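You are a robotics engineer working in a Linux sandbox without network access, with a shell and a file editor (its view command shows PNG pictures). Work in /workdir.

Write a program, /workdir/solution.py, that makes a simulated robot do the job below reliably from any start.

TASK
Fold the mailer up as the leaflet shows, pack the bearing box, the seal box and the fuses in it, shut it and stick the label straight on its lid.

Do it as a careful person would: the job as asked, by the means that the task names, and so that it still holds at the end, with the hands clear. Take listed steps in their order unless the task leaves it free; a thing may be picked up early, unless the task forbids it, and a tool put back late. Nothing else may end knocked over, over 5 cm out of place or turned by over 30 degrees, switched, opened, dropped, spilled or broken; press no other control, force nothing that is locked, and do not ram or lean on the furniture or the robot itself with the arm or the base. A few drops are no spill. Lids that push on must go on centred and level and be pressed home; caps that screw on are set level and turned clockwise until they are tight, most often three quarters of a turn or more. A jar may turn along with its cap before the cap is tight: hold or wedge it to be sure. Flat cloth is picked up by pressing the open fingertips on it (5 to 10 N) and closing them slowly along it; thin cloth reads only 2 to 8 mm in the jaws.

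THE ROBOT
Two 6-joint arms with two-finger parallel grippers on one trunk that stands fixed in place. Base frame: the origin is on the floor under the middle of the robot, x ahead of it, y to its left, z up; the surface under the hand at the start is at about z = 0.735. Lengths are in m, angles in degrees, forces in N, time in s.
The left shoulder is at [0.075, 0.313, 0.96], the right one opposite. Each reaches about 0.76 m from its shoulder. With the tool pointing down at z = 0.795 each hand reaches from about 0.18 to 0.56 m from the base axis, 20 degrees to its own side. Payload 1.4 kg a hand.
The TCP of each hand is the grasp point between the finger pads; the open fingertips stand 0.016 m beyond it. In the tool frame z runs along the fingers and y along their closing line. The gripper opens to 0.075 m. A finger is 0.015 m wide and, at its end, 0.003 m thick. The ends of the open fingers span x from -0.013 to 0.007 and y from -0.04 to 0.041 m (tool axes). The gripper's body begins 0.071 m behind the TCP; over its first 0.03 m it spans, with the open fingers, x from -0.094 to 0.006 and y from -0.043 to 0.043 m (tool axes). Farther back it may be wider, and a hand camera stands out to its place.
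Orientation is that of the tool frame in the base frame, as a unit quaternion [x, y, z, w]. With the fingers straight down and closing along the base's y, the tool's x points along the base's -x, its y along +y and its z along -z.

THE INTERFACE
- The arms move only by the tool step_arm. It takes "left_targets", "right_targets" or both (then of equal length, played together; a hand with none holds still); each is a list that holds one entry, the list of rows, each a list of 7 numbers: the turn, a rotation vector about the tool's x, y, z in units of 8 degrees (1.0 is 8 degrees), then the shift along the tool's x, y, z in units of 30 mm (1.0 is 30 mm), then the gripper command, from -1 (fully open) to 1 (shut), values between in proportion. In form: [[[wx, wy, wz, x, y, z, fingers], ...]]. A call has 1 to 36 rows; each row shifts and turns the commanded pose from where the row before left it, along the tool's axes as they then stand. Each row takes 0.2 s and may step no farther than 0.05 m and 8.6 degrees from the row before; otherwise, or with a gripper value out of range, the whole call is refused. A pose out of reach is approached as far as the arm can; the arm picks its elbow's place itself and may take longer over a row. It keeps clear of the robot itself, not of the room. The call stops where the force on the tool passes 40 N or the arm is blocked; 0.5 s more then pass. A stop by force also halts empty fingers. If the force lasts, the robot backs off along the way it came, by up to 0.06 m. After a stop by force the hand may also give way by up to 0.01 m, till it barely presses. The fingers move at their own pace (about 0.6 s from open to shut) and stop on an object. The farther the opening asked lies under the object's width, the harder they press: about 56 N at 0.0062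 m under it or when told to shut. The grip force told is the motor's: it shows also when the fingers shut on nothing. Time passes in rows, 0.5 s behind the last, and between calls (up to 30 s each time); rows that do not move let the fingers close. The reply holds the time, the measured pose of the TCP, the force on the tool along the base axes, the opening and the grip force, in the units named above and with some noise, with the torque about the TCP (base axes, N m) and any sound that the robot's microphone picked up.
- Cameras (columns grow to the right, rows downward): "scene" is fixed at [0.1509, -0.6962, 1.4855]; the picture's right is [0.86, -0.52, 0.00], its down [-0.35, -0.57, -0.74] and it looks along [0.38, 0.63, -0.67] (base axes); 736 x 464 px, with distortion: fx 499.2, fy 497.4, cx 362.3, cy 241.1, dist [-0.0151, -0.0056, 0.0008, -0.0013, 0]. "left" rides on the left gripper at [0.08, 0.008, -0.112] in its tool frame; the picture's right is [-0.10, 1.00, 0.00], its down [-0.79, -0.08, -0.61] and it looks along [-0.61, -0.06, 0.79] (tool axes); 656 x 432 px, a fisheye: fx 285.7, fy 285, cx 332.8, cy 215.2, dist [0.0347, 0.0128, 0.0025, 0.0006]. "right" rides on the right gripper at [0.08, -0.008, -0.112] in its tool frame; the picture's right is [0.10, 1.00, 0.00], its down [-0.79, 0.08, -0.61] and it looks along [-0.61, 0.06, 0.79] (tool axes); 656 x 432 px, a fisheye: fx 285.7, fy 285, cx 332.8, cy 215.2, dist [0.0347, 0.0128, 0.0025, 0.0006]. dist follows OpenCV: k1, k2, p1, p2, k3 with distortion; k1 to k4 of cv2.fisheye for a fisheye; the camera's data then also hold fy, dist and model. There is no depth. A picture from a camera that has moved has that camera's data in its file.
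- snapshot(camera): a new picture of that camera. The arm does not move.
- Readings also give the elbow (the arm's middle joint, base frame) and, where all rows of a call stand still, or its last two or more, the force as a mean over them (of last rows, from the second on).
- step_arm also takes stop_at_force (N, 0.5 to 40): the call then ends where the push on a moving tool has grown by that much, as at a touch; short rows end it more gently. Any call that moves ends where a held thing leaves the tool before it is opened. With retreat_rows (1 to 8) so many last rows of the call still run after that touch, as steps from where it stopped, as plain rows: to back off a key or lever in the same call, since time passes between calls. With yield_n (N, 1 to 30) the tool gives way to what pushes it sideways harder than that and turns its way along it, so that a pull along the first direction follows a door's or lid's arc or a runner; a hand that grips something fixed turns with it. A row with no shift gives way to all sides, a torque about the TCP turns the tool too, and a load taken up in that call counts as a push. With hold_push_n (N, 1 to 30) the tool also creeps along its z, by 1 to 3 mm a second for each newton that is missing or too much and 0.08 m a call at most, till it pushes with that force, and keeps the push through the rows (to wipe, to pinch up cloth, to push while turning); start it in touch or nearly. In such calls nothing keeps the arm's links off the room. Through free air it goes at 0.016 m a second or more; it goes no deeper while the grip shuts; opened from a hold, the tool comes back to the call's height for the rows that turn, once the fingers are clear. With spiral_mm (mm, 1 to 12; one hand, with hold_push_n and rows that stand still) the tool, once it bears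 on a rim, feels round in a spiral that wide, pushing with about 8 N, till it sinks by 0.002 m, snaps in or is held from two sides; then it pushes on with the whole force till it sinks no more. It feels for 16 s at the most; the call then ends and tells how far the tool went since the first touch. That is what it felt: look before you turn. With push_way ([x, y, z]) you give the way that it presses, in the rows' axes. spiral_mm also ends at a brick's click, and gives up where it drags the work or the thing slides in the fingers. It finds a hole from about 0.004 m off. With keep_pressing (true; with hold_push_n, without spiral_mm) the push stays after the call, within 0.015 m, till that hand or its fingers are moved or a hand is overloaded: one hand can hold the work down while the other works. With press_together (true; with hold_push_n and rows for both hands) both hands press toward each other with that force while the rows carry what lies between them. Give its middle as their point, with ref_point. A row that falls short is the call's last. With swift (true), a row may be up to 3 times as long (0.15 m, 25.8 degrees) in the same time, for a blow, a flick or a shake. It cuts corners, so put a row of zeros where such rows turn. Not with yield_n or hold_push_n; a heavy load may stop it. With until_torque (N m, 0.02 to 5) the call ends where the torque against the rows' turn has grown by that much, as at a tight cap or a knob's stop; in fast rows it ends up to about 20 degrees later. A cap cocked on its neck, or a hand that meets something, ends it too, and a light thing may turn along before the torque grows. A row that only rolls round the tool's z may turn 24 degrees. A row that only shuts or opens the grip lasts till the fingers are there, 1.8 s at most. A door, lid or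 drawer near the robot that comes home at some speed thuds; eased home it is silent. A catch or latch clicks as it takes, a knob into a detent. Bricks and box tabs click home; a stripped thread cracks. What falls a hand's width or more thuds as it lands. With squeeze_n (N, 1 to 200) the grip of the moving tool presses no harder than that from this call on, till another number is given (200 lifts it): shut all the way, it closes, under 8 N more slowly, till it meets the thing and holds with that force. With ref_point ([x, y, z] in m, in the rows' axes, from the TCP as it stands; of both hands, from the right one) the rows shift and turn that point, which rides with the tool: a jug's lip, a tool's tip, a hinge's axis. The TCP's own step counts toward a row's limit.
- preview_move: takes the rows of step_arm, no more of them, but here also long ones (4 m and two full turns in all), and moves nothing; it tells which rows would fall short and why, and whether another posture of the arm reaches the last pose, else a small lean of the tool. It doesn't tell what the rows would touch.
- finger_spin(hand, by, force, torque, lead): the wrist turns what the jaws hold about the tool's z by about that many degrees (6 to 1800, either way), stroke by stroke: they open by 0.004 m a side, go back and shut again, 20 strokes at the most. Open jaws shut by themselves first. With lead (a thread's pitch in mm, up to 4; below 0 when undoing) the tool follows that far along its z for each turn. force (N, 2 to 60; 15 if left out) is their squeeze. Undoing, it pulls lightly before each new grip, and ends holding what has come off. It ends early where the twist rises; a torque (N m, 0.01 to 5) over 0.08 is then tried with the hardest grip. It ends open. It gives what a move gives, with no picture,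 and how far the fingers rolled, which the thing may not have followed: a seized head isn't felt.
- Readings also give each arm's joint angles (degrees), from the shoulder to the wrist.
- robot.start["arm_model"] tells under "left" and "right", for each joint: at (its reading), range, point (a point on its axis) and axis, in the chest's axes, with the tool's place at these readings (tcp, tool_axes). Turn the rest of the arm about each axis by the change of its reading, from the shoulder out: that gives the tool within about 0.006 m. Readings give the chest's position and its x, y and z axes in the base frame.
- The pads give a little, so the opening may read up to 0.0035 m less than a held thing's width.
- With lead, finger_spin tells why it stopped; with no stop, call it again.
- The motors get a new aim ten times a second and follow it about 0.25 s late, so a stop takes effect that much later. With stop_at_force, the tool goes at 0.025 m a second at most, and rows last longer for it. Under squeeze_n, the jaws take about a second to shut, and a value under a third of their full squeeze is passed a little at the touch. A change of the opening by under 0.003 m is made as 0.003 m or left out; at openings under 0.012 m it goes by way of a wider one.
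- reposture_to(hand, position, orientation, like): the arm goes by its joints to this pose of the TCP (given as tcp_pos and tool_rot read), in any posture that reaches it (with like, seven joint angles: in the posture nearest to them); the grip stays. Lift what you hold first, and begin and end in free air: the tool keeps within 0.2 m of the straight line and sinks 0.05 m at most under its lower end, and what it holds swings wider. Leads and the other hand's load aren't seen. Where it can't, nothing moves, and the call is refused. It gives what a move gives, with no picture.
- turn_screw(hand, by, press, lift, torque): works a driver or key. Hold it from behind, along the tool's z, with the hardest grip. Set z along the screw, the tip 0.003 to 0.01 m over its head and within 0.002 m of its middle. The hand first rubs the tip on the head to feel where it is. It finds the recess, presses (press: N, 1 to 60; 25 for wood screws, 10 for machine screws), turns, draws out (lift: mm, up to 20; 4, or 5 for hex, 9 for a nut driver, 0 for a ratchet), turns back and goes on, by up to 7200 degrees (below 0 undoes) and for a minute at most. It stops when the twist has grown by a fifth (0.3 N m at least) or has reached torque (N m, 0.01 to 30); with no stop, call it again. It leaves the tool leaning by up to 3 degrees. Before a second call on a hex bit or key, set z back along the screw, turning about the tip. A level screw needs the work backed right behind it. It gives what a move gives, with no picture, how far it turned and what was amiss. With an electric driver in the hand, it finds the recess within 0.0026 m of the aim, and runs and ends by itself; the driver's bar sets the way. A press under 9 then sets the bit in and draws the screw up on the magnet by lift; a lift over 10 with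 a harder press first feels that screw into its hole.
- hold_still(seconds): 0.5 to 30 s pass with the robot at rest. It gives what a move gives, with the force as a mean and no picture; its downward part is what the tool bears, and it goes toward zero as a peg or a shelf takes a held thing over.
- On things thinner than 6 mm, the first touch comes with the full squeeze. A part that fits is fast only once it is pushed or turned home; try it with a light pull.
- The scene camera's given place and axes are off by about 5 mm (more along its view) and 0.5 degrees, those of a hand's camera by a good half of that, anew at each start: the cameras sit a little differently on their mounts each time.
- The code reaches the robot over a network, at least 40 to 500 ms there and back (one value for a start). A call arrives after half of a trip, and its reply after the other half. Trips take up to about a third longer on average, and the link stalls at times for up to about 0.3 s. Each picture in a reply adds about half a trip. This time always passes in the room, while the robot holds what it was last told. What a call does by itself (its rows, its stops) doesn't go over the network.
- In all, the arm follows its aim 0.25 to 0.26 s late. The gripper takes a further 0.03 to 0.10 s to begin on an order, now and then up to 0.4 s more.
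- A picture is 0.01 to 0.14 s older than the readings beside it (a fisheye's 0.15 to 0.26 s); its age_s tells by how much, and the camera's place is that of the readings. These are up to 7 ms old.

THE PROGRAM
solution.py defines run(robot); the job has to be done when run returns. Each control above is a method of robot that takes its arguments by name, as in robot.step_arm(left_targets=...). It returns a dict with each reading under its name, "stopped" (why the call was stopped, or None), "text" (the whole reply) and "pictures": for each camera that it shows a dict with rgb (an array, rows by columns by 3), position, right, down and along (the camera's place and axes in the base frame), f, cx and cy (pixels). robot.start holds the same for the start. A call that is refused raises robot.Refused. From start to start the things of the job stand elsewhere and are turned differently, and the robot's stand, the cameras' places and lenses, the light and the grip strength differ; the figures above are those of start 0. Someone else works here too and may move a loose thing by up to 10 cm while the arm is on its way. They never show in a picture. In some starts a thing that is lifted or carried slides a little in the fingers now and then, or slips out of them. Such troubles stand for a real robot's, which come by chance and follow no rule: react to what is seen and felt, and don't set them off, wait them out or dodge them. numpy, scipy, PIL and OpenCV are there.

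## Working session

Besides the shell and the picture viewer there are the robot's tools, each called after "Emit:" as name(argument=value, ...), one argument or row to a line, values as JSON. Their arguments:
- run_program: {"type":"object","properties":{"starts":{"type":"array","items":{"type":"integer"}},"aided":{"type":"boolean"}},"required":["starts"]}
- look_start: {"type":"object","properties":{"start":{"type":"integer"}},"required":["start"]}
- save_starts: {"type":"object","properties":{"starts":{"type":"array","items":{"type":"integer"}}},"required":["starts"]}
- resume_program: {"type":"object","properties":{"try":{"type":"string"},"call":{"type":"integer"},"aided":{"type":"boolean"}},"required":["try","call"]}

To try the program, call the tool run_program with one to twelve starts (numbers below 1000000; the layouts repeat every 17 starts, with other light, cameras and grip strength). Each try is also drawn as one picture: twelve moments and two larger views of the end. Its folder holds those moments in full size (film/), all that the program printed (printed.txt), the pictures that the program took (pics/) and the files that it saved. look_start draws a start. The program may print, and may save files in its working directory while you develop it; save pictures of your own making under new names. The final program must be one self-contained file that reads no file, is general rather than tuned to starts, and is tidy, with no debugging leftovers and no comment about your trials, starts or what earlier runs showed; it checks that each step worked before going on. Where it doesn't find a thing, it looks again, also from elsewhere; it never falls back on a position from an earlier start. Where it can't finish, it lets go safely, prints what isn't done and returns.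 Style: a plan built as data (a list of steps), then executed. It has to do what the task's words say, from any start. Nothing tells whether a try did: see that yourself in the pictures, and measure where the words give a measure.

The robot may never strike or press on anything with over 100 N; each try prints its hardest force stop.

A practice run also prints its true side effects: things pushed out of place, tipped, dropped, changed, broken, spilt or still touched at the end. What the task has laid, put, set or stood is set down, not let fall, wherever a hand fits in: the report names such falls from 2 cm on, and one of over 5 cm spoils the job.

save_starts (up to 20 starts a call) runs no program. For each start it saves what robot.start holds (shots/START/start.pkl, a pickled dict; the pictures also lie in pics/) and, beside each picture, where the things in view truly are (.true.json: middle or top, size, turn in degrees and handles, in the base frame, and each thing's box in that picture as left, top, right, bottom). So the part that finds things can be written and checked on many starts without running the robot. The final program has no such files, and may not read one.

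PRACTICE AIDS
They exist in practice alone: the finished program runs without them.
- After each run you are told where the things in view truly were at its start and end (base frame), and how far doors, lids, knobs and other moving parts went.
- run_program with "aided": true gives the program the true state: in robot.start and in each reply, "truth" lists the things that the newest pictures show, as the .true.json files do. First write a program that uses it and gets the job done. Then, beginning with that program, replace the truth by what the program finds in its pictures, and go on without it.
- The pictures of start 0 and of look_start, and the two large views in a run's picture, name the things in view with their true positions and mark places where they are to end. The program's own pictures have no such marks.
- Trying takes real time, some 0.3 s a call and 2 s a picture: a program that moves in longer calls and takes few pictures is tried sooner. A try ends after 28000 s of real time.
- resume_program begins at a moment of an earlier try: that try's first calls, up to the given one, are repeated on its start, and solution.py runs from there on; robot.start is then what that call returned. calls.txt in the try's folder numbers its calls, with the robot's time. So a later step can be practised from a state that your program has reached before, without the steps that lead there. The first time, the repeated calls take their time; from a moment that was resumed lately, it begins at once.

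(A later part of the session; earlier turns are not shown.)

Emit:
run_program(
  starts=[408,409,410,411,412,413,414,417,418,419,422,423],
)

```text
start 408: the program ran to its end; ended at 1246 s after 549 calls; force stops 0; side effects: none; picture: runs/103_start408/film.png
truly, at the start (base frame, m): mailer middle [0.364, -0.08, 0.736], turned -92.0 degrees; bearing box middle [0.631, 0.272, 0.753], turned 65.0 degrees; mailer inside top [0.368, -0.08, 0.738], turned -92.0 degrees; seal box middle [0.562, 0.324, 0.758], turned 54.0 degrees; fuses middle [0.493, 0.375, 0.755], turned 64.0 degrees; label middle [0.409, -0.417, 0.81], turned -79.0 degrees; mailer front wall middle [0.278, -0.077, 0.736], turned to 0.0 degrees (shut 90.0, open 0.0); mailer right front ear middle [0.276, -0.192, 0.736], turned to -0.0 degrees (shut 90.0, open 0.0); mailer right outer wall middle [0.359, -0.203, 0.736], turned to -0.0 degrees (shut 90.0, open 0.0); mailer right wall top middle [0.358, -0.235, 0.736], turned to 0.0 degrees (shut 90.0, open 0.0); mailer back wall middle [0.449, -0.083, 0.736], turned to -0.0 degrees (shut 90.0, open 0.0); mailer right inner wall middle [0.357, -0.267, 0.736], turned to 0.0 degrees (shut 90.0, open 0.0); mailer left front ear middle [0.283, 0.037, 0.736], turned to -0.0 degrees (shut 90.0, open 0.0); mailer right back ear middle [0.444, -0.198, 0.736], turned to 0.0 degrees (shut 90.0, open 0.0); mailer left outer wall middle [0.368, 0.042, 0.736], turned to -0.0 degrees (shut 90.0, open 0.0); mailer left wall top middle [0.369, 0.075, 0.736], turned to 0.0 degrees (shut 90.0, open 0.0)
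truly, at the end (base frame, m): label middle [0.401, -0.044, 0.794], turned -85.0 degrees; label feeder middle [0.451, -0.409, 0.772], turned -79.0 degrees; mailer left wall top middle [0.391, 0.043, 0.795], turned to 82.4 degrees (shut 90.0, open 0.0); mailer right wall top middle [0.407, -0.137, 0.795], turned to 81.6 degrees (shut 90.0, open 0.0); mailer left outer wall middle [0.391, 0.046, 0.766], turned to 89.6 degrees (shut 90.0, open 0.0); mailer right outer wall middle [0.407, -0.141, 0.766], turned to 89.6 degrees (shut 90.0, open 0.0); mailer left inner wall middle [0.392, 0.039, 0.767], turned to 96.9 degrees (shut 90.0, open 0.0); mailer right inner wall middle [0.407, -0.133, 0.767], turned to 97.6 degrees (shut 90.0, open 0.0); mailer right lid wing middle [0.407, -0.129, 0.771], turned to 90.3 degrees (shut 90.0, open 0.0); spares board middle [0.562, 0.324, 0.739], turned 61.0 degrees; mailer lid middle [0.4, -0.047, 0.792], turned to 91.3 degrees (shut 90.0, open 0.0); mailer front wall middle [0.343, -0.052, 0.765], turned to 89.4 degrees (shut 90.0, open 0.0); mailer tuck flap middle [0.346, -0.052, 0.764], turned to 88.2 degrees (shut 90.0, open 0.0); mailer back wall middle [0.455, -0.042, 0.766], turned to 91.1 degrees (shut 90.0, open 0.0)
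truly, parts that move: mailer front wall turns from 90 (shut) to 0 (open) degrees: 0 at the start, 0 to 158.6 on the way, 89.4 at the end; mailer right front ear turns from 90 (shut) to 0 (open) degrees: -0 at the start, -70.7 to 157.2 on the way, 89.5 at the end; mailer right outer wall turns from 90 (shut) to 0 (open) degrees: -0 at the start, -0 to 90.4 on the way, 89.6 at the end; mailer right wall top turns from 90 (shut) to 0 (open) degrees: 0 at the start, 0 to 98.6 on the way, 81.6 at the end; mailer back wall turns from 90 (shut) to 0 (open) degrees: -0 at the start, -0 to 91.3 on the way, 91.1 at the end; mailer right inner wall turns from 90 (shut) to 0 (open) degrees: 0 at the start, 0 to 109.1 on the way, 97.6 at the end; mailer left front ear turns from 90 (shut) to 0 (open) degrees: -0 at the start, -70.7 to 165.8 on the way, 89.5 at the end; mailer right back ear turns from 90 (shut) to 0 (open) degrees: 0 at the start, 0 to 157.7 on the way, 89.5 at the end
pack the seal box: stopped in row 5 (left hand): the held thing left the tool; the commanded pose is now the measured one

start 409: the program ran to its end; ended at 1322 s after 539 calls; force stops 1, the hardest at 40 N; side effects: none; picture: runs/103_start409/film.png
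truly, at the start (base frame, m): mailer middle [0.297, -0.127, 0.736], turned -89.0 degrees; bearing box middle [0.47, 0.338, 0.753], turned -153.0 degrees; mailer inside top [0.301, -0.127, 0.738], turned -89.0 degrees; seal box middle [0.492, 0.255, 0.758], turned -164.0 degrees; fuses middle [0.514, 0.172, 0.755], turned -154.0 degrees; label middle [0.333, -0.483, 0.81], turned -59.0 degrees; mailer back wall middle [0.382, -0.125, 0.736], turned to -0.0 degrees (shut 90.0, open 0.0); mailer front wall middle [0.212, -0.129, 0.736], turned to 0.0 degrees (shut 90.0, open 0.0); mailer left outer wall middle [0.294, -0.005, 0.736], turned to -0.0 degrees (shut 90.0, open 0.0); mailer left back ear middle [0.378, -0.011, 0.736], turned to 0.0 degrees (shut 90.0, open 0.0); mailer right outer wall middle [0.3, -0.25, 0.736], turned to -0.0 degrees (shut 90.0, open 0.0); mailer left front ear middle [0.21, -0.014, 0.736], turned to -0.0 degrees (shut 90.0, open 0.0); mailer left wall top middle [0.293, 0.028, 0.736], turned to 0.0 degrees (shut 90.0, open 0.0); mailer right back ear middle [0.384, -0.24, 0.736], turned to 0.0 degrees (shut 90.0, open 0.0); mailer right front ear middle [0.215, -0.244, 0.736], turned to -0.0 degrees (shut 90.0, open 0.0); mailer lid middle [0.466, -0.123, 0.736], turned to -0.0 degrees (shut 90.0, open 0.0)
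truly, at the end (base frame, m): label middle [0.403, -0.045, 0.794], turned -83.0 degrees; label feeder middle [0.369, -0.461, 0.772], turned -59.0 degrees; spares board middle [0.492, 0.255, 0.739], turned -157.0 degrees; mailer left wall top middle [0.392, 0.041, 0.795], turned to 83.0 degrees (shut 90.0, open 0.0); mailer right wall top middle [0.416, -0.138, 0.795], turned to 81.6 degrees (shut 90.0, open 0.0); mailer left outer wall middle [0.392, 0.044, 0.766], turned to 89.6 degrees (shut 90.0, open 0.0); mailer right outer wall middle [0.416, -0.141, 0.766], turned to 89.6 degrees (shut 90.0, open 0.0); mailer left inner wall middle [0.393, 0.037, 0.767], turned to 96.3 degrees (shut 90.0, open 0.0); mailer right inner wall middle [0.415, -0.134, 0.767], turned to 97.6 degrees (shut 90.0, open 0.0); mailer lid middle [0.405, -0.048, 0.792], turned to 91.4 degrees (shut 90.0, open 0.0); mailer front wall middle [0.348, -0.056, 0.765], turned to 89.4 degrees (shut 90.0, open 0.0); mailer tuck flap middle [0.351, -0.055, 0.764], turned to 88.2 degrees (shut 90.0, open 0.0); mailer leaflet middle [0.744, -0.164, 0.868], turned -103.0 degrees
truly, parts that move: mailer back wall turns from 90 (shut) to 0 (open) degrees: -0 at the start, -0 to 91.8 on the way, 91.1 at the end; mailer front wall turns from 90 (shut) to 0 (open) degrees: 0 at the start, 0 to 150.3 on the way, 89.4 at the end; mailer left outer wall turns from 90 (shut) to 0 (open) degrees: -0 at the start, -0 to 90.4 on the way, 89.6 at the end; mailer left back ear turns from 90 (shut) to 0 (open) degrees: 0 at the start, 0 to 166 on the way, 89.5 at the end; mailer right outer wall turns from 90 (shut) to 0 (open) degrees: -0 at the start, -0 to 90.4 on the way, 89.6 at the end; mailer left front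 ear turns from 90 (shut) to 0 (open) degrees: -0 at the start, -41.6 to 166.5 on the way, 89.5 at the end; mailer left wall top turns from 90 (shut) to 0 (open) degrees: 0 at the start, 0 to 98.9 on the way, 83 at the end; mailer right back ear turns from 90 (shut) to 0 (open) degrees: 0 at the start, -0.1 to 157.4 on the way, 89.5 at the end
lift the front wall: stopped in row 3 (right hand): the force on the tool passed its limit at 40 N (the readings are from after the stop); the commanded pose is now the measured one

start 410: the program ran to its end; ended at 1507 s after 689 calls; force stops 0; side effects: none; picture: runs/103_start410/film.png
truly, at the start (base frame, m): mailer middle [0.222, -0.179, 0.736], turned -77.0 degrees; bearing box middle [0.447, 0.289, 0.753], turned 157.0 degrees; mailer inside top [0.226, -0.178, 0.738], turned -77.0 degrees; seal box middle [0.398, 0.219, 0.758], turned 146.0 degrees; fuses middle [0.349, 0.148, 0.755], turned 156.0 degrees; label middle [0.309, -0.473, 0.81], turned -59.0 degrees; mailer right back ear middle [0.33, -0.272, 0.736], turned to 0.0 degrees (shut 90.0, open 0.0); mailer back wall middle [0.306, -0.16, 0.736], turned to -0.0 degrees (shut 90.0, open 0.0); mailer right outer wall middle [0.25, -0.298, 0.736], turned to -0.0 degrees (shut 90.0, open 0.0); mailer right lid wing middle [0.411, -0.241, 0.736], turned to 0.0 degrees (shut 90.0, open 0.0); mailer right wall top middle [0.257, -0.33, 0.736], turned to 0.0 degrees (shut 90.0, open 0.0); mailer lid middle [0.387, -0.141, 0.736], turned to -0.0 degrees (shut 90.0, open 0.0); mailer left lid wing middle [0.365, -0.04, 0.736], turned to 0.0 degrees (shut 90.0, open 0.0); mailer right inner wall middle [0.264, -0.361, 0.736], turned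 to 0.0 degrees (shut 90.0, open 0.0); spares board middle [0.398, 0.219, 0.739], turned 153.0 degrees; mailer left back ear middle [0.278, -0.048, 0.736], turned to 0.0 degrees (shut 90.0, open 0.0)
truly, at the end (base frame, m): label middle [0.406, -0.051, 0.794], turned -89.0 degrees; spares board middle [0.398, 0.218, 0.739], turned 153.0 degrees; label feeder middle [0.345, -0.451, 0.772], turned -59.0 degrees; mailer left wall top middle [0.401, 0.037, 0.795], turned to 82.2 degrees (shut 90.0, open 0.0); mailer right wall top middle [0.405, -0.144, 0.795], turned to 82.2 degrees (shut 90.0, open 0.0); mailer left outer wall middle [0.401, 0.04, 0.766], turned to 89.6 degrees (shut 90.0, open 0.0); mailer right outer wall middle [0.405, -0.147, 0.766], turned to 89.6 degrees (shut 90.0, open 0.0); mailer left inner wall middle [0.401, 0.033, 0.767], turned to 97.0 degrees (shut 90.0, open 0.0); mailer right inner wall middle [0.405, -0.14, 0.767], turned to 97.0 degrees (shut 90.0, open 0.0); mailer lid middle [0.403, -0.053, 0.792], turned to 91.2 degrees (shut 90.0, open 0.0); mailer front wall middle [0.346, -0.055, 0.765], turned to 89.3 degrees (shut 90.0, open 0.0); mailer tuck flap middle [0.349, -0.055, 0.764], turned to 88.3 degrees (shut 90.0, open 0.0); mailer back wall middle [0.459, -0.052, 0.766], turned to 91.2 degrees (shut 90.0, open 0.0); mailer leaflet middle [0.711, -0.036, 0.868], turned -74.0 degrees
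truly, parts that move: mailer right back ear turns from 90 (shut) to 0 (open) degrees: 0 at the start, -0.1 to 157.5 on the way, 89.5 at the end; mailer back wall turns from 90 (shut) to 0 (open) degrees: -0 at the start, -0 to 91.9 on the way, 91.2 at the end; mailer right outer wall turns from 90 (shut) to 0 (open) degrees: -0 at the start, -0 to 90.4 on the way, 89.6 at the end; mailer right lid wing turns from 90 (shut) to 0 (open) degrees: 0 at the start, -0.6 to 172 on the way, 93.3 at the end; mailer right wall top turns from 90 (shut) to 0 (open) degrees: 0 at the start, 0 to 98.6 on the way, 82.2 at the end; mailer lid turns from 90 (shut) to 0 (open) degrees: -0 at the start, -5 to 91.5 on the way, 91.2 at the end; mailer left lid wing turns from 90 (shut) to 0 (open) degrees: 0 at the start, -4.5 to 172 on the way, 94.2 at the end; mailer right inner wall turns from 90 (shut) to 0 (open) degrees: 0 at the start, 0 to 99.8 on the way, 97 at the end
pack the seal box: a close look does not show the seal box in place

start 411: the program ran to its end; ended at 1524 s after 611 calls; force stops 0; side effects: none; picture: runs/103_start411/film.png
truly, at the start (base frame, m): mailer middle [0.344, -0.024, 0.736], turned -75.0 degrees; bearing box middle [0.376, 0.42, 0.753], turned -172.0 degrees; mailer inside top [0.348, -0.023, 0.738], turned -75.0 degrees; seal box middle [0.37, 0.334, 0.758], turned 177.0 degrees; fuses middle [0.364, 0.249, 0.755], turned -173.0 degrees; label middle [0.329, -0.431, 0.81], turned -91.0 degrees; mailer left inner wall middle [0.296, 0.156, 0.736], turned to 0.0 degrees (shut 90.0, open 0.0); spares board middle [0.37, 0.334, 0.739], turned -176.0 degrees; mailer left wall top middle [0.304, 0.126, 0.736],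 turned to 0.0 degrees (shut 90.0, open 0.0); mailer left outer wall middle [0.313, 0.094, 0.736], turned to -0.0 degrees (shut 90.0, open 0.0); mailer front wall middle [0.262, -0.046, 0.736], turned to 0.0 degrees (shut 90.0, open 0.0); mailer left back ear middle [0.396, 0.108, 0.736], turned to 0.0 degrees (shut 90.0, open 0.0); mailer right front ear middle [0.292, -0.157, 0.736], turned to -0.0 degrees (shut 90.0, open 0.0); mailer right outer wall middle [0.375, -0.143, 0.736], turned to -0.0 degrees (shut 90.0, open 0.0); mailer left front ear middle [0.233, 0.065, 0.736], turned to -0.0 degrees (shut 90.0, open 0.0); mailer right wall top middle [0.384, -0.174, 0.736], turned to 0.0 degrees (shut 90.0, open 0.0)
truly, at the end (base frame, m): label middle [0.397, -0.046, 0.794], turned -90.0 degrees; label feeder middle [0.372, -0.431, 0.772], turned -91.0 degrees; spares board middle [0.37, 0.335, 0.739], turned -176.0 degrees; mailer right wall top middle [0.4, -0.141, 0.795], turned to 82.3 degrees (shut 90.0, open 0.0); mailer left wall top middle [0.4, 0.04, 0.795], turned to 81.4 degrees (shut 90.0, open 0.0); mailer right outer wall middle [0.4, -0.144, 0.766], turned to 89.6 degrees (shut 90.0, open 0.0); mailer left outer wall middle [0.4, 0.043, 0.766], turned to 89.6 degrees (shut 90.0, open 0.0); mailer right inner wall middle [0.4, -0.137, 0.767], turned to 96.9 degrees (shut 90.0, open 0.0); mailer right lid wing middle [0.4, -0.133, 0.771], turned to 89.3 degrees (shut 90.0, open 0.0); mailer left inner wall middle [0.4, 0.036, 0.767], turned to 97.8 degrees (shut 90.0, open 0.0); mailer lid middle [0.4, -0.05, 0.792], turned to 91.2 degrees (shut 90.0, open 0.0); mailer front wall middle [0.343, -0.05, 0.765], turned to 89.2 degrees (shut 90.0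, open 0.0); mailer back wall middle [0.456, -0.051, 0.766], turned to 91.2 degrees (shut 90.0, open 0.0); mailer leaflet middle [0.765, 0.003, 0.868], turned -90.0 degrees
truly, parts that move: mailer left inner wall turns from 90 (shut) to 0 (open) degrees: 0 at the start, 0 to 109.2 on the way, 97.8 at the end; mailer left wall top turns from 90 (shut) to 0 (open) degrees: 0 at the start, 0 to 99.1 on the way, 81.4 at the end; mailer left outer wall turns from 90 (shut) to 0 (open) degrees: -0 at the start, -0 to 90.4 on the way, 89.6 at the end; mailer front wall turns from 90 (shut) to 0 (open) degrees: 0 at the start, 0 to 158.1 on the way, 89.2 at the end; mailer left back ear turns from 90 (shut) to 0 (open) degrees: 0 at the start, 0 to 167.1 on the way, 89.5 at the end; mailer right front ear turns from 90 (shut) to 0 (open) degrees: -0 at the start, -68.6 to 153.4 on the way, 89.5 at the end; mailer right outer wall turns from 90 (shut) to 0 (open) degrees: -0 at the start, -0 to 90.4 on the way, 89.6 at the end; mailer left front ear turns from 90 (shut) to 0 (open) degrees: -0 at the start, -68.6 to 167.5 on the way, 89.5 at the end

start 412: the program ran to its end; ended at 1360 s after 604 calls; force stops 0; side effects: none; picture: runs/103_start412/film.png
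truly, at the start (base frame, m): mailer middle [0.356, -0.02, 0.736], turned -53.0 degrees; bearing box middle [0.319, 0.258, 0.753], turned -60.0 degrees; mailer inside top [0.359, -0.017, 0.738], turned -53.0 degrees; seal box middle [0.401, 0.284, 0.758], turned -71.0 degrees; fuses middle [0.483, 0.309, 0.755], turned -61.0 degrees; label middle [0.398, -0.489, 0.81], turned -67.0 degrees; mailer right front ear middle [0.358, -0.162, 0.736], turned to -0.0 degrees (shut 90.0, open 0.0); mailer front wall middle [0.288, -0.071, 0.736], turned to 0.0 degrees (shut 90.0, open 0.0); mailer right outer wall middle [0.43, -0.118, 0.736], turned to -0.0 degrees (shut 90.0, open 0.0); mailer right wall top middle [0.449, -0.143, 0.736], turned to 0.0 degrees (shut 90.0, open 0.0); mailer right inner wall middle [0.468, -0.169, 0.736], turned to 0.0 degrees (shut 90.0, open 0.0); mailer left front ear middle [0.22, 0.021, 0.736], turned to -0.0 degrees (shut 90.0, open 0.0); mailer right back ear middle [0.492, -0.061, 0.736], turned to 0.0 degrees (shut 90.0, open 0.0); mailer back wall middle [0.424, 0.032, 0.736], turned to -0.0 degrees (shut 90.0, open 0.0); mailer left outer wall middle [0.282, 0.078, 0.736], turned to -0.0 degrees (shut 90.0, open 0.0); mailer left wall top middle [0.263, 0.104, 0.736], turned to 0.0 degrees (shut 90.0, open 0.0)
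truly, at the end (base frame, m): label middle [0.417, -0.046, 0.794], turned -82.0 degrees; spares board middle [0.401, 0.283, 0.739], turned -64.0 degrees; label feeder middle [0.437, -0.472, 0.772], turned -67.0 degrees; mailer right wall top middle [0.426, -0.142, 0.795], turned to 87.3 degrees (shut 90.0, open 0.0); mailer left wall top middle [0.401, 0.037, 0.795], turned to 85.4 degrees (shut 90.0, open 0.0); mailer right outer wall middle [0.426, -0.145, 0.766], turned to 89.5 degrees (shut 90.0, open 0.0); mailer left outer wall middle [0.4, 0.04, 0.766], turned to 89.5 degrees (shut 90.0, open 0.0); mailer right inner wall middle [0.425, -0.138, 0.766], turned to 92.0 degrees (shut 90.0, open 0.0); mailer right lid wing middle [0.424, -0.132, 0.771], turned to 94.5 degrees (shut 90.0, open 0.0); mailer left inner wall middle [0.401, 0.033, 0.767], turned to 93.9 degrees (shut 90.0, open 0.0); mailer left lid wing middle [0.402, 0.027, 0.771], turned to 94.1 degrees (shut 90.0, open 0.0); mailer lid middle [0.413, -0.053, 0.792], turned to 91.2 degrees (shut 90.0, open 0.0); mailer front wall middle [0.357, -0.06, 0.765], turned to 89.2 degrees (shut 90.0, open 0.0); mailer tuck flap middle [0.36, -0.06, 0.764], turned to 88.4 degrees (shut 90.0, open 0.0); mailer back wall middle [0.468, -0.045, 0.766], turned to 91.2 degrees (shut 90.0, open 0.0)
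truly, parts that move: mailer right front ear turns from 90 (shut) to 0 (open) degrees: -0 at the start, -55.7 to 154.1 on the way, 89.5 at the end; mailer front wall turns from 90 (shut) to 0 (open) degrees: 0 at the start, 0 to 154.2 on the way, 89.2 at the end; mailer right outer wall turns from 90 (shut) to 0 (open) degrees: -0 at the start, -0 to 90.4 on the way, 89.5 at the end; mailer right wall top turns from 90 (shut) to 0 (open) degrees: 0 at the start, 0 to 99.8 on the way, 87.3 at the end; mailer right inner wall turns from 90 (shut) to 0 (open) degrees: 0 at the start, 0 to 99.2 on the way, 92 at the end; mailer left front ear turns from 90 (shut) to 0 (open) degrees: -0 at the start, -55.7 to 167 on the way, 89.5 at the end; mailer right back ear turns from 90 (shut) to 0 (open) degrees: 0 at the start, 0 to 160.6 on the way, 89.5 at the end; mailer back wall turns from 90 (shut) to 0 (open) degrees: -0 at the start, -0 to 91.5 on the way, 91.2 at the end
pack the bearing box: stopped in row 8 (left hand): the held thing left the tool; the commanded pose is now the measured one

start 413: the program ran to its end; ended at 1464 s after 577 calls; force stops 0; side effects: none; picture: runs/103_start413/film.png
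truly, at the start (base frame, m): mailer middle [0.444, -0.109, 0.736], turned -116.0 degrees; bearing box middle [0.471, 0.217, 0.753], turned -2.0 degrees; mailer inside top [0.448, -0.111, 0.738], turned -116.0 degrees; seal box middle [0.491, 0.3, 0.758], turned -13.0 degrees; fuses middle [0.512, 0.383, 0.755], turned -3.0 degrees; label middle [0.482, -0.345, 0.81], turned -122.0 degrees; mailer right front ear middle [0.318, -0.175, 0.736], turned to -0.0 degrees (shut 90.0, open 0.0); mailer right outer wall middle [0.39, -0.219, 0.736], turned to -0.0 degrees (shut 90.0, open 0.0); mailer front wall middle [0.367, -0.072, 0.736], turned to 0.0 degrees (shut 90.0, open 0.0); mailer right wall top middle [0.376, -0.248, 0.736], turned to 0.0 degrees (shut 90.0, open 0.0); mailer right inner wall middle [0.362, -0.277, 0.736], turned to 0.0 degrees (shut 90.0, open 0.0); mailer right back ear middle [0.469, -0.249, 0.736], turned to 0.0 degrees (shut 90.0, open 0.0); mailer back wall middle [0.521, -0.146, 0.736], turned to -0.0 degrees (shut 90.0, open 0.0); mailer left front ear middle [0.418, 0.031, 0.736], turned to -0.0 degrees (shut 90.0, open 0.0); spares board middle [0.491, 0.3, 0.739], turned -6.0 degrees; mailer left outer wall middle [0.498, 0.001, 0.736], turned to -0.0 degrees (shut 90.0, open 0.0)
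truly, at the end (base frame, m): label middle [0.411, -0.045, 0.794], turned -80.0 degrees; label feeder middle [0.518, -0.368, 0.772], turned -122.0 degrees; mailer right wall top middle [0.425, -0.136, 0.795], turned to 84.2 degrees (shut 90.0, open 0.0); mailer left wall top middle [0.392, 0.041, 0.795], turned to 83.3 degrees (shut 90.0, open 0.0); spares board middle [0.491, 0.3, 0.739], turned -6.0 degrees; mailer right outer wall middle [0.425, -0.14, 0.766], turned to 89.5 degrees (shut 90.0, open 0.0); mailer left outer wall middle [0.391, 0.044, 0.766], turned to 89.6 degrees (shut 90.0, open 0.0); mailer right inner wall middle [0.424, -0.133, 0.767], turned to 95.1 degrees (shut 90.0, open 0.0); mailer left inner wall middle [0.393, 0.037, 0.767], turned to 96.0 degrees (shut 90.0, open 0.0); mailer right lid wing middle [0.423, -0.126, 0.771], turned to 94.9 degrees (shut 90.0, open 0.0); mailer lid middle [0.409, -0.048, 0.792], turned to 91.4 degrees (shut 90.0, open 0.0); mailer front wall middle [0.352, -0.058, 0.765], turned to 89.4 degrees (shut 90.0, open 0.0); mailer tuck flap middle [0.355, -0.057, 0.764], turned to 88.2 degrees (shut 90.0, open 0.0); mailer back wall middle [0.463, -0.038, 0.766], turned to 91.0 degrees (shut 90.0, open 0.0)
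truly, parts that move: mailer right front ear turns from 90 (shut) to 0 (open) degrees: -0 at the start, -69 to 157 on the way, 89.5 at the end; mailer right outer wall turns from 90 (shut) to 0 (open) degrees: -0 at the start, -0 to 90.4 on the way, 89.5 at the end; mailer front wall turns from 90 (shut) to 0 (open) degrees: 0 at the start, 0 to 158.1 on the way, 89.4 at the end; mailer right wall top turns from 90 (shut) to 0 (open) degrees: 0 at the start, 0 to 98.9 on the way, 84.2 at the end; mailer right inner wall turns from 90 (shut) to 0 (open) degrees: 0 at the start, 0 to 99.2 on the way, 95.1 at the end; mailer right back ear turns from 90 (shut) to 0 (open) degrees: 0 at the start, 0 to 157.9 on the way, 89.5 at the end; mailer back wall turns from 90 (shut) to 0 (open) degrees: -0 at the start, -0 to 92.1 on the way, 91 at the end; mailer left front ear turns from 90 (shut) to 0 (open) degrees: -0 at the start, -69 to 170 on the way, 89.5 at the end

start 414: the program ran to its end; ended at 1301 s after 549 calls; force stops 0; side effects: none; picture: runs/103_start414/film.png
truly, at the start (base frame, m): mailer middle [0.439, -0.142, 0.736], turned -107.0 degrees; bearing box middle [0.41, 0.249, 0.753], turned -31.0 degrees; mailer inside top [0.443, -0.144, 0.738], turned -107.0 degrees; seal box middle [0.469, 0.312, 0.758], turned -42.0 degrees; fuses middle [0.527, 0.375, 0.755], turned -32.0 degrees; label middle [0.41, -0.443, 0.81], turned -107.0 degrees; mailer front wall middle [0.357, -0.118, 0.736], turned to 0.0 degrees (shut 90.0, open 0.0); mailer right front ear middle [0.325, -0.228, 0.736], turned to -0.0 degrees (shut 90.0, open 0.0); mailer right outer wall middle [0.404, -0.26, 0.736], turned to -0.0 degrees (shut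 90.0, open 0.0); mailer right wall top middle [0.394, -0.291, 0.736], turned to 0.0 degrees (shut 90.0, open 0.0); mailer left front ear middle [0.391, -0.008, 0.736], turned to -0.0 degrees (shut 90.0, open 0.0); mailer back wall middle [0.521, -0.167, 0.736], turned to -0.0 degrees (shut 90.0, open 0.0); mailer right inner wall middle [0.385, -0.321, 0.736], turned to 0.0 degrees (shut 90.0, open 0.0); mailer right back ear middle [0.486, -0.277, 0.736], turned to 0.0 degrees (shut 90.0, open 0.0); mailer left outer wall middle [0.474, -0.025, 0.736], turned to -0.0 degrees (shut 90.0, open 0.0); mailer left wall top middle [0.483, 0.006, 0.736], turned to 0.0 degrees (shut 90.0, open 0.0)
truly, at the end (base frame, m): label middle [0.405, -0.042, 0.794], turned -82.0 degrees; label feeder middle [0.452, -0.455, 0.772], turned -107.0 degrees; mailer left wall top middle [0.388, 0.042, 0.795], turned to 82.5 degrees (shut 90.0, open 0.0); mailer right wall top middle [0.415, -0.137, 0.795], turned to 82.7 degrees (shut 90.0, open 0.0); spares board middle [0.469, 0.312, 0.739], turned -35.0 degrees; mailer left outer wall middle [0.387, 0.045, 0.766], turned to 89.6 degrees (shut 90.0, open 0.0); mailer right outer wall middle [0.415, -0.14, 0.766], turned to 89.6 degrees (shut 90.0, open 0.0); mailer left inner wall middle [0.388, 0.038, 0.767], turned to 96.7 degrees (shut 90.0, open 0.0); mailer right inner wall middle [0.414, -0.133, 0.767], turned to 96.5 degrees (shut 90.0, open 0.0); mailer right lid wing middle [0.414, -0.127, 0.771], turned to 93.9 degrees (shut 90.0, open 0.0); mailer lid middle [0.402, -0.047, 0.792], turned to 91.3 degrees (shut 90.0, open 0.0); mailer front wall middle [0.345, -0.056, 0.765], turned to 89.3 degrees (shut 90.0, open 0.0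); mailer tuck flap middle [0.348, -0.055, 0.764], turned to 88.2 degrees (shut 90.0, open 0.0); mailer back wall middle [0.457, -0.039, 0.766], turned to 91.1 degrees (shut 90.0, open 0.0)
truly, parts that move: mailer front wall turns from 90 (shut) to 0 (open) degrees: 0 at the start, 0 to 155 on the way, 89.3 at the end; mailer right front ear turns from 90 (shut) to 0 (open) degrees: -0 at the start, -58.7 to 155.6 on the way, 89.5 at the end; mailer right outer wall turns from 90 (shut) to 0 (open) degrees: -0 at the start, -0 to 90.4 on the way, 89.6 at the end; mailer right wall top turns from 90 (shut) to 0 (open) degrees: 0 at the start, 0 to 99 on the way, 82.7 at the end; mailer left front ear turns from 90 (shut) to 0 (open) degrees: -0 at the start, -58.7 to 167.7 on the way, 89.5 at the end; mailer back wall turns from 90 (shut) to 0 (open) degrees: -0 at the start, -0 to 92.1 on the way, 91.1 at the end; mailer right inner wall turns from 90 (shut) to 0 (open) degrees: 0 at the start, 0 to 99.2 on the way, 96.5 at the end; mailer right back ear turns from 90 (shut) to 0 (open) degrees: 0 at the start, 0 to 157.1 on the way, 89.5 at the end

start 417: the program ran to its end; ended at 1570 s after 655 calls; force stops 0; side effects: none; picture: runs/103_start417/film.png
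truly, at the start (base frame, m): mailer middle [0.339, -0.245, 0.736], turned -114.0 degrees; bearing box middle [0.48, 0.079, 0.753], turned -15.0 degrees; mailer inside top [0.343, -0.247, 0.738], turned -114.0 degrees; seal box middle [0.519, 0.156, 0.758], turned -26.0 degrees; fuses middle [0.558, 0.232, 0.755], turned -16.0 degrees; label middle [0.373, -0.547, 0.81], turned -118.0 degrees; mailer front wall middle [0.261, -0.211, 0.736], turned to 0.0 degrees (shut 90.0, open 0.0); mailer back wall middle [0.418, -0.279, 0.736], turned to -0.0 degrees (shut 90.0, open 0.0); mailer left outer wall middle [0.388, -0.133, 0.736], turned to -0.0 degrees (shut 90.0, open 0.0); mailer left front ear middle [0.308, -0.106, 0.736], turned to -0.0 degrees (shut 90.0, open 0.0); mailer right outer wall middle [0.29, -0.357, 0.736], turned to -0.0 degrees (shut 90.0, open 0.0); mailer right front ear middle [0.216, -0.316, 0.736], turned to -0.0 degrees (shut 90.0, open 0.0); mailer left wall top middle [0.401, -0.103, 0.736], turned to 0.0 degrees (shut 90.0, open 0.0); mailer left back ear middle [0.462, -0.174, 0.736], turned to 0.0 degrees (shut 90.0, open 0.0); mailer right back ear middle [0.37, -0.384, 0.736], turned to 0.0 degrees (shut 90.0, open 0.0); mailer right wall top middle [0.277, -0.387, 0.736], turned to 0.0 degrees (shut 90.0, open 0.0)
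truly, at the end (base frame, m): label middle [0.435, -0.094, 0.794], turned -89.0 degrees; mailer right wall top middle [0.435, -0.187, 0.795], turned to 84.4 degrees (shut 90.0, open 0.0); mailer left wall top middle [0.429, -0.007, 0.795], turned to 81.2 degrees (shut 90.0, open 0.0); spares board middle [0.519, 0.156, 0.739], turned -19.0 degrees; mailer right outer wall middle [0.435, -0.19, 0.766], turned to 89.5 degrees (shut 90.0, open 0.0); mailer left outer wall middle [0.429, -0.004, 0.766], turned to 89.6 degrees (shut 90.0, open 0.0); mailer right inner wall middle [0.435, -0.183, 0.767], turned to 94.9 degrees (shut 90.0, open 0.0); mailer left inner wall middle [0.429, -0.011, 0.767], turned to 98.0 degrees (shut 90.0, open 0.0); mailer left lid wing middle [0.43, -0.017, 0.771], turned to 95.2 degrees (shut 90.0, open 0.0); label feeder middle [0.41, -0.567, 0.772], turned -118.0 degrees; mailer lid middle [0.432, -0.097, 0.792], turned to 91.2 degrees (shut 90.0, open 0.0); mailer front wall middle [0.375, -0.099, 0.765], turned to 89.2 degrees (shut 90.0, open 0.0); mailer back wall middle [0.488, -0.095, 0.766], turned to 91.2 degrees (shut 90.0, open 0.0)
truly, parts that move: mailer front wall turns from 90 (shut) to 0 (open) degrees: 0 at the start, 0 to 154.7 on the way, 89.2 at the end; mailer back wall turns from 90 (shut) to 0 (open) degrees: -0 at the start, -0 to 92.2 on the way, 91.2 at the end; mailer left outer wall turns from 90 (shut) to 0 (open) degrees: -0 at the start, -0 to 90.4 on the way, 89.6 at the end; mailer left front ear turns from 90 (shut) to 0 (open) degrees: -0 at the start, -57.9 to 164.5 on the way, 89.5 at the end; mailer right outer wall turns from 90 (shut) to 0 (open) degrees: -0 at the start, -0 to 90.4 on the way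, 89.5 at the end; mailer right front ear turns from 90 (shut) to 0 (open) degrees: -0 at the start, -57.9 to 154.2 on the way, 89.5 at the end; mailer left wall top turns from 90 (shut) to 0 (open) degrees: 0 at the start, 0 to 93 on the way, 81.2 at the end; mailer left back ear turns from 90 (shut) to 0 (open) degrees: 0 at the start, 0 to 167 on the way, 89.5 at the end
pack the bearing box: stopped in row 7 (left hand): the held thing left the tool; the commanded pose is now the measured one

start 418: the program ran to its end; ended at 1604 s after 716 calls; force stops 0; side effects: none; picture: runs/103_start418/film.png
truly, at the start (base frame, m): mailer middle [0.454, 0.063, 0.736], turned -85.0 degrees; bearing box middle [0.582, 0.346, 0.753], turned -51.0 degrees; mailer inside top [0.458, 0.063, 0.738], turned -85.0 degrees; seal box middle [0.659, 0.385, 0.758], turned -62.0 degrees; fuses middle [0.735, 0.425, 0.755], turned -52.0 degrees; label middle [0.533, -0.298, 0.81], turned -113.0 degrees; mailer right front ear middle [0.38, -0.059, 0.736], turned to -0.0 degrees (shut 90.0, open 0.0); mailer left inner wall middle [0.437, 0.249, 0.736], turned to 0.0 degrees (shut 90.0, open 0.0); mailer front wall middle [0.369, 0.055, 0.736], turned to 0.0 degrees (shut 90.0, open 0.0); mailer right outer wall middle [0.465, -0.059, 0.736], turned to -0.0 degrees (shut 90.0, open 0.0); mailer right wall top middle [0.468, -0.092, 0.736], turned to 0.0 degrees (shut 90.0, open 0.0); mailer left wall top middle [0.44, 0.217, 0.736], turned to 0.0 degrees (shut 90.0, open 0.0); mailer right inner wall middle [0.471, -0.123, 0.736], turned to 0.0 degrees (shut 90.0, open 0.0); mailer left front ear middle [0.36, 0.17, 0.736], turned to -0.0 degrees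 (shut 90.0, open 0.0); mailer left outer wall middle [0.443, 0.185, 0.736], turned to -0.0 degrees (shut 90.0, open 0.0); mailer right back ear middle [0.548, -0.044, 0.736], turned to 0.0 degrees (shut 90.0, open 0.0)
truly, at the end (base frame, m): label middle [0.411, -0.048, 0.794], turned -83.0 degrees; mailer left wall top middle [0.397, 0.037, 0.795], turned to 82.7 degrees (shut 90.0, open 0.0); mailer right wall top middle [0.42, -0.142, 0.795], turned to 83.6 degrees (shut 90.0, open 0.0); mailer left outer wall middle [0.397, 0.041, 0.766], turned to 89.6 degrees (shut 90.0, open 0.0); mailer left inner wall middle [0.398, 0.034, 0.767], turned to 96.6 degrees (shut 90.0, open 0.0); mailer right outer wall middle [0.42, -0.145, 0.766], turned to 89.6 degrees (shut 90.0, open 0.0); mailer right inner wall middle [0.419, -0.138, 0.767], turned to 95.6 degrees (shut 90.0, open 0.0); mailer right lid wing middle [0.419, -0.133, 0.771], turned to 92.2 degrees (shut 90.0, open 0.0); label feeder middle [0.573, -0.314, 0.772], turned -113.0 degrees; mailer lid middle [0.409, -0.052, 0.792], turned to 91.2 degrees (shut 90.0, open 0.0); mailer front wall middle [0.352, -0.059, 0.765], turned to 89.2 degrees (shut 90.0, open 0.0); mailer tuck flap middle [0.355, -0.059, 0.764], turned to 88.4 degrees (shut 90.0, open 0.0); spares board middle [0.659, 0.386, 0.739], turned -55.0 degrees
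truly, parts that move: mailer right front ear turns from 90 (shut) to 0 (open) degrees: -0 at the start, -71.1 to 155.8 on the way, 89.5 at the end; mailer left inner wall turns from 90 (shut) to 0 (open) degrees: 0 at the start, 0 to 99.6 on the way, 96.6 at the end; mailer front wall turns from 90 (shut) to 0 (open) degrees: 0 at the start, -0.3 to 158.8 on the way, 89.2 at the end; mailer right outer wall turns from 90 (shut) to 0 (open) degrees: -0 at the start, -0.1 to 90.4 on the way, 89.6 at the end; mailer right wall top turns from 90 (shut) to 0 (open) degrees: 0 at the start, 0 to 99.1 on the way, 83.6 at the end; mailer left wall top turns from 90 (shut) to 0 (open) degrees: 0 at the start, 0 to 99.7 on the way, 82.7 at the end; mailer right inner wall turns from 90 (shut) to 0 (open) degrees: 0 at the start, 0 to 99.4 on the way, 95.6 at the end; mailer left front ear turns from 90 (shut) to 0 (open) degrees: -0 at the start, -71.1 to 172 on the way, 89.5 at the end
fold the tuck flap: the mailer has moved

start 419: the program ran to its end; ended at 1239 s after 545 calls; force stops 0; side effects: none; picture: runs/103_start419/film.png
truly, at the start (base frame, m): mailer middle [0.468, -0.093, 0.736], turned -69.0 degrees; bearing box middle [0.54, 0.306, 0.753], turned -159.0 degrees; mailer inside top [0.472, -0.092, 0.738], turned -69.0 degrees; seal box middle [0.554, 0.221, 0.758], turned -170.0 degrees; fuses middle [0.568, 0.136, 0.755], turned -160.0 degrees; label middle [0.407, -0.498, 0.81], turned -78.0 degrees; mailer front wall middle [0.389, -0.123, 0.736], turned to 0.0 degrees (shut 90.0, open 0.0); mailer left front ear middle [0.349, -0.016, 0.736], turned to -0.0 degrees (shut 90.0, open 0.0); mailer right front ear middle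 [0.43, -0.23, 0.736], turned to -0.0 degrees (shut 90.0, open 0.0); mailer left outer wall middle [0.425, 0.021, 0.736], turned to -0.0 degrees (shut 90.0, open 0.0); mailer right outer wall middle [0.512, -0.208, 0.736], turned to -0.0 degrees (shut 90.0, open 0.0); mailer left wall top middle [0.414, 0.052, 0.736], turned to 0.0 degrees (shut 90.0, open 0.0); mailer right wall top middle [0.523, -0.238, 0.736], turned to 0.0 degrees (shut 90.0, open 0.0); mailer left inner wall middle [0.403, 0.081, 0.736], turned to 0.0 degrees (shut 90.0, open 0.0); mailer right inner wall middle [0.534, -0.268, 0.736], turned to 0.0 degrees (shut 90.0, open 0.0); mailer back wall middle [0.549, -0.063, 0.736], turned to -0.0 degrees (shut 90.0, open 0.0)
truly, at the end (base frame, m): label middle [0.418, -0.042, 0.794], turned -81.0 degrees; mailer left wall top middle [0.402, 0.044, 0.795], turned to 81.9 degrees (shut 90.0, open 0.0); mailer right wall top middle [0.429, -0.134, 0.795], turned to 87.3 degrees (shut 90.0, open 0.0); label feeder middle [0.449, -0.489, 0.772], turned -78.0 degrees; mailer left outer wall middle [0.402, 0.047, 0.766], turned to 89.6 degrees (shut 90.0, open 0.0); mailer left inner wall middle [0.403, 0.04, 0.767], turned to 97.3 degrees (shut 90.0, open 0.0); mailer right outer wall middle [0.429, -0.138, 0.766], turned to 89.5 degrees (shut 90.0, open 0.0); mailer right inner wall middle [0.428, -0.131, 0.766], turned to 92.0 degrees (shut 90.0, open 0.0); mailer right lid wing middle [0.428, -0.125, 0.771], turned to 92.8 degrees (shut 90.0, open 0.0); spares board middle [0.554, 0.221, 0.739], turned -162.0 degrees; mailer lid middle [0.416, -0.045, 0.792], turned to 91.4 degrees (shut 90.0, open 0.0); mailer front wall middle [0.359, -0.053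, 0.765], turned to 89.4 degrees (shut 90.0, open 0.0); mailer tuck flap middle [0.362, -0.053, 0.764], turned to 88.1 degrees (shut 90.0, open 0.0); mailer back wall middle [0.471, -0.037, 0.766], turned to 91.0 degrees (shut 90.0, open 0.0)
truly, parts that move: mailer front wall turns from 90 (shut) to 0 (open) degrees: 0 at the start, 0 to 153.2 on the way, 89.4 at the end; mailer left front ear turns from 90 (shut) to 0 (open) degrees: -0 at the start, -52.2 to 165.5 on the way, 89.5 at the end; mailer right front ear turns from 90 (shut) to 0 (open) degrees: -0 at the start, -52.2 to 157.5 on the way, 89.5 at the end; mailer left outer wall turns from 90 (shut) to 0 (open) degrees: -0 at the start, -0 to 90.4 on the way, 89.6 at the end; mailer right outer wall turns from 90 (shut) to 0 (open) degrees: -0 at the start, -0 to 90.4 on the way, 89.5 at the end; mailer left wall top turns from 90 (shut) to 0 (open) degrees: 0 at the start, -0.1 to 98.9 on the way, 81.9 at the end; mailer right wall top turns from 90 (shut) to 0 (open) degrees: 0 at the start, 0 to 99.2 on the way, 87.3 at the end; mailer left inner wall turns from 90 (shut) to 0 (open) degrees: 0 at the start, 0 to 109.4 on the way, 97.3 at the end

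start 422: the program ran to its end; ended at 1462 s after 601 calls; force stops 0; side effects: none; picture: runs/103_start422/film.png
truly, at the start (base frame, m): mailer middle [0.375, -0.108, 0.736], turned -113.0 degrees; bearing box middle [0.534, 0.243, 0.753], turned 80.0 degrees; mailer inside top [0.378, -0.11, 0.738], turned -113.0 degrees; seal box middle [0.454, 0.275, 0.758], turned 69.0 degrees; fuses middle [0.375, 0.306, 0.755], turned 79.0 degrees; label middle [0.36, -0.468, 0.81], turned -83.0 degrees; spares board middle [0.454, 0.275, 0.739], turned 76.0 degrees; mailer front wall middle [0.296, -0.075, 0.736], turned to 0.0 degrees (shut 90.0, open 0.0); mailer left front ear middle [0.342, 0.03, 0.736], turned to -0.0 degrees (shut 90.0, open 0.0); mailer left inner wall middle [0.448, 0.063, 0.736], turned to 0.0 degrees (shut 90.0, open 0.0); mailer left wall top middle [0.435, 0.034, 0.736], turned to 0.0 degrees (shut 90.0, open 0.0); mailer right front ear middle [0.252, -0.181, 0.736], turned to -0.0 degrees (shut 90.0, open 0.0); mailer left outer wall middle [0.423, 0.004, 0.736], turned to -0.0 degrees (shut 90.0, open 0.0); mailer right outer wall middle [0.327, -0.221, 0.736], turned to -0.0 degrees (shut 90.0, open 0.0); mailer right wall top middle [0.314, -0.251, 0.736], turned to 0.0 degrees (shut 90.0, open 0.0); mailer back wall middle [0.454, -0.142, 0.736], turned to -0.0 degrees (shut 90.0, open 0.0)
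truly, at the end (base frame, m): label middle [0.416, -0.046, 0.794], turned -85.0 degrees; spares board middle [0.454, 0.275, 0.739], turned 76.0 degrees; label feeder middle [0.402, -0.463, 0.772], turned -83.0 degrees; mailer right wall top middle [0.421, -0.14, 0.795], turned to 82.6 degrees (shut 90.0, open 0.0); mailer left wall top middle [0.405, 0.04, 0.795], turned to 83.0 degrees (shut 90.0, open 0.0); mailer right outer wall middle [0.421, -0.143, 0.766], turned to 89.6 degrees (shut 90.0, open 0.0); mailer left outer wall middle [0.404, 0.043, 0.766], turned to 89.6 degrees (shut 90.0, open 0.0); mailer right inner wall middle [0.421, -0.136, 0.767], turned to 96.6 degrees (shut 90.0, open 0.0); mailer left inner wall middle [0.405, 0.036, 0.767], turned to 96.2 degrees (shut 90.0, open 0.0); mailer lid middle [0.413, -0.05, 0.792], turned to 91.4 degrees (shut 90.0, open 0.0); mailer front wall middle [0.356, -0.055, 0.765], turned to 89.4 degrees (shut 90.0, open 0.0); mailer tuck flap middle [0.359, -0.055, 0.764], turned to 88.2 degrees (shut 90.0, open 0.0); mailer leaflet middle [0.776, 0.029, 0.868], turned -81.0 degrees
truly, parts that move: mailer front wall turns from 90 (shut) to 0 (open) degrees: 0 at the start, 0 to 153.8 on the way, 89.4 at the end; mailer left front ear turns from 90 (shut) to 0 (open) degrees: -0 at the start, -54.3 to 160.2 on the way, 89.5 at the end; mailer left inner wall turns from 90 (shut) to 0 (open) degrees: 0 at the start, 0 to 99.5 on the way, 96.2 at the end; mailer left wall top turns from 90 (shut) to 0 (open) degrees: 0 at the start, 0 to 99.2 on the way, 83 at the end; mailer right front ear turns from 90 (shut) to 0 (open) degrees: -0 at the start, -54.3 to 156.8 on the way, 89.5 at the end; mailer left outer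 wall turns from 90 (shut) to 0 (open) degrees: -0 at the start, -0 to 90.4 on the way, 89.6 at the end; mailer right outer wall turns from 90 (shut) to 0 (open) degrees: -0 at the start, -0 to 90.4 on the way, 89.6 at the end; mailer right wall top turns from 90 (shut) to 0 (open) degrees: 0 at the start, 0 to 98.7 on the way, 82.6 at the end
pack the fuses: a close look does not show the fuses in place
fold the tuck flap: the mailer has moved

start 423: the program ran to its end; ended at 1388 s after 603 calls; force stops 0; side effects: none; picture: runs/103_start423/film.png
truly, at the start (base frame, m): mailer middle [0.33, -0.163, 0.736], turned 21.0 degrees; bearing box middle [0.374, 0.251, 0.753], turned -47.0 degrees; mailer inside top [0.328, -0.16, 0.738], turned 21.0 degrees; seal box middle [0.448, 0.295, 0.758], turned -58.0 degrees; fuses middle [0.521, 0.34, 0.755], turned -48.0 degrees; label middle [0.351, -0.415, 0.81], turned -105.0 degrees; mailer front wall middle [0.361, -0.243, 0.736], turned to 0.0 degrees (shut 90.0, open 0.0); mailer right outer wall middle [0.444, -0.119, 0.736], turned to -0.0 degrees (shut 90.0, open 0.0); mailer back wall middle [0.298, -0.084, 0.736], turned to -0.0 degrees (shut 90.0, open 0.0); mailer right front ear middle [0.467, -0.2, 0.736], turned to -0.0 degrees (shut 90.0, open 0.0); mailer right lid wing middle [0.363, 0.033, 0.736], turned to 0.0 degrees (shut 90.0, open 0.0); mailer left outer wall middle [0.216, -0.208, 0.736], turned to -0.0 degrees (shut 90.0, open 0.0); mailer left front ear middle [0.254, -0.284, 0.736], turned to -0.0 degrees (shut 90.0, open 0.0); mailer right wall top middle [0.474, -0.107, 0.736], turned to 0.0 degrees (shut 90.0, open 0.0); mailer right back ear middle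 [0.406, -0.043, 0.736], turned to 0.0 degrees (shut 90.0, open 0.0); mailer tuck flap middle [0.238, 0.069, 0.736], turned to -0.0 degrees (shut 90.0, open 0.0)
truly, at the end (base frame, m): label middle [0.399, -0.054, 0.794], turned -90.0 degrees; label feeder middle [0.392, -0.426, 0.772], turned -105.0 degrees; spares board middle [0.448, 0.295, 0.739], turned -51.0 degrees; mailer right wall top middle [0.394, -0.148, 0.795], turned to 81.8 degrees (shut 90.0, open 0.0); mailer left wall top middle [0.395, 0.033, 0.795], turned to 83.5 degrees (shut 90.0, open 0.0); mailer right outer wall middle [0.394, -0.151, 0.766], turned to 89.6 degrees (shut 90.0, open 0.0); mailer left outer wall middle [0.395, 0.036, 0.766], turned to 89.6 degrees (shut 90.0, open 0.0); mailer right inner wall middle [0.394, -0.144, 0.767], turned to 97.4 degrees (shut 90.0, open 0.0); mailer left inner wall middle [0.395, 0.029, 0.767], turned to 95.8 degrees (shut 90.0, open 0.0); mailer left lid wing middle [0.396, 0.023, 0.771], turned to 94.7 degrees (shut 90.0, open 0.0); mailer lid middle [0.395, -0.057, 0.792], turned to 91.3 degrees (shut 90.0, open 0.0); mailer front wall middle [0.338, -0.057, 0.765], turned to 89.3 degrees (shut 90.0, open 0.0); mailer tuck flap middle [0.341, -0.057, 0.764], turned to 88.2 degrees (shut 90.0, open 0.0); mailer back wall middle [0.451, -0.058, 0.766], turned to 91.1 degrees (shut 90.0, open 0.0); mailer leaflet middle [0.747, -0.163, 0.868], turned -81.0 degrees
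truly, parts that move: mailer front wall turns from 90 (shut) to 0 (open) degrees: 0 at the start, 0 to 158.3 on the way, 89.3 at the end; mailer right outer wall turns from 90 (shut) to 0 (open) degrees: -0 at the start, -0 to 90.4 on the way, 89.6 at the end; mailer back wall turns from 90 (shut) to 0 (open) degrees: -0 at the start, -0.1 to 92.2 on the way, 91.1 at the end; mailer right front ear turns from 90 (shut) to 0 (open) degrees: -0 at the start, -69.7 to 155.8 on the way, 89.5 at the end; mailer right lid wing turns from 90 (shut) to 0 (open) degrees: 0 at the start, -0.1 to 172 on the way, 92.8 at the end; mailer left outer wall turns from 90 (shut) to 0 (open) degrees: -0 at the start, -0 to 90.4 on the way, 89.6 at the end; mailer left front ear turns from 90 (shut) to 0 (open) degrees: -0 at the start, -69.7 to 167.8 on the way, 89.5 at the end; mailer right wall top turns from 90 (shut) to 0 (open) degrees: 0 at the start, 0 to 98.9 on the way, 81.8 at the end
```

```bash
cd /workdir && cmp solution.py tmp/final_103.py && echo same && wc solution.py && ls -d runs/103_* && ls runs/103_start408* && cat dev/mont.py
```

```text
same
  2418  13695 114389 solution.py
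runs/103_start408
runs/103_start409
runs/103_start410
runs/103_start411
runs/103_start412
runs/103_start413
runs/103_start414
runs/103_start417
runs/103_start418
runs/103_start419
runs/103_start422
runs/103_start423
calls.txt
film
film.png
pics
printed.txt
solution.py
import sys,cv2,numpy as np,glob
def mont(files,cols,w,out='/workdir/tmp/m.png'):
    ims=[]
    for f in files:
        im=cv2.imread(f) if isinstance(f,str) else f
        im=cv2.resize(im,(w,int(w*0.645)),interpolation=cv2.INTER_AREA if w<im.shape[1] else cv2.INTER_CUBIC)
        im=(255*(im/255.)**0.75).astype(np.uint8)
        if isinstance(f,str): cv2.putText(im,f.split('/')[-1][:-4],(3,14),0,0.5,(0,255,255),1)
        ims.append(im)
    while len(ims)%cols: ims.append(np.zeros_like(ims[0]))
    cv2.imwrite(out,np.vstack([np.hstack(ims[i:i+cols]) for i in range(0,len(ims),cols)]))
if __name__=='__main__':
    mont(sys.argv[3:],int(sys.argv[1]),int(sys.argv[2]))
```

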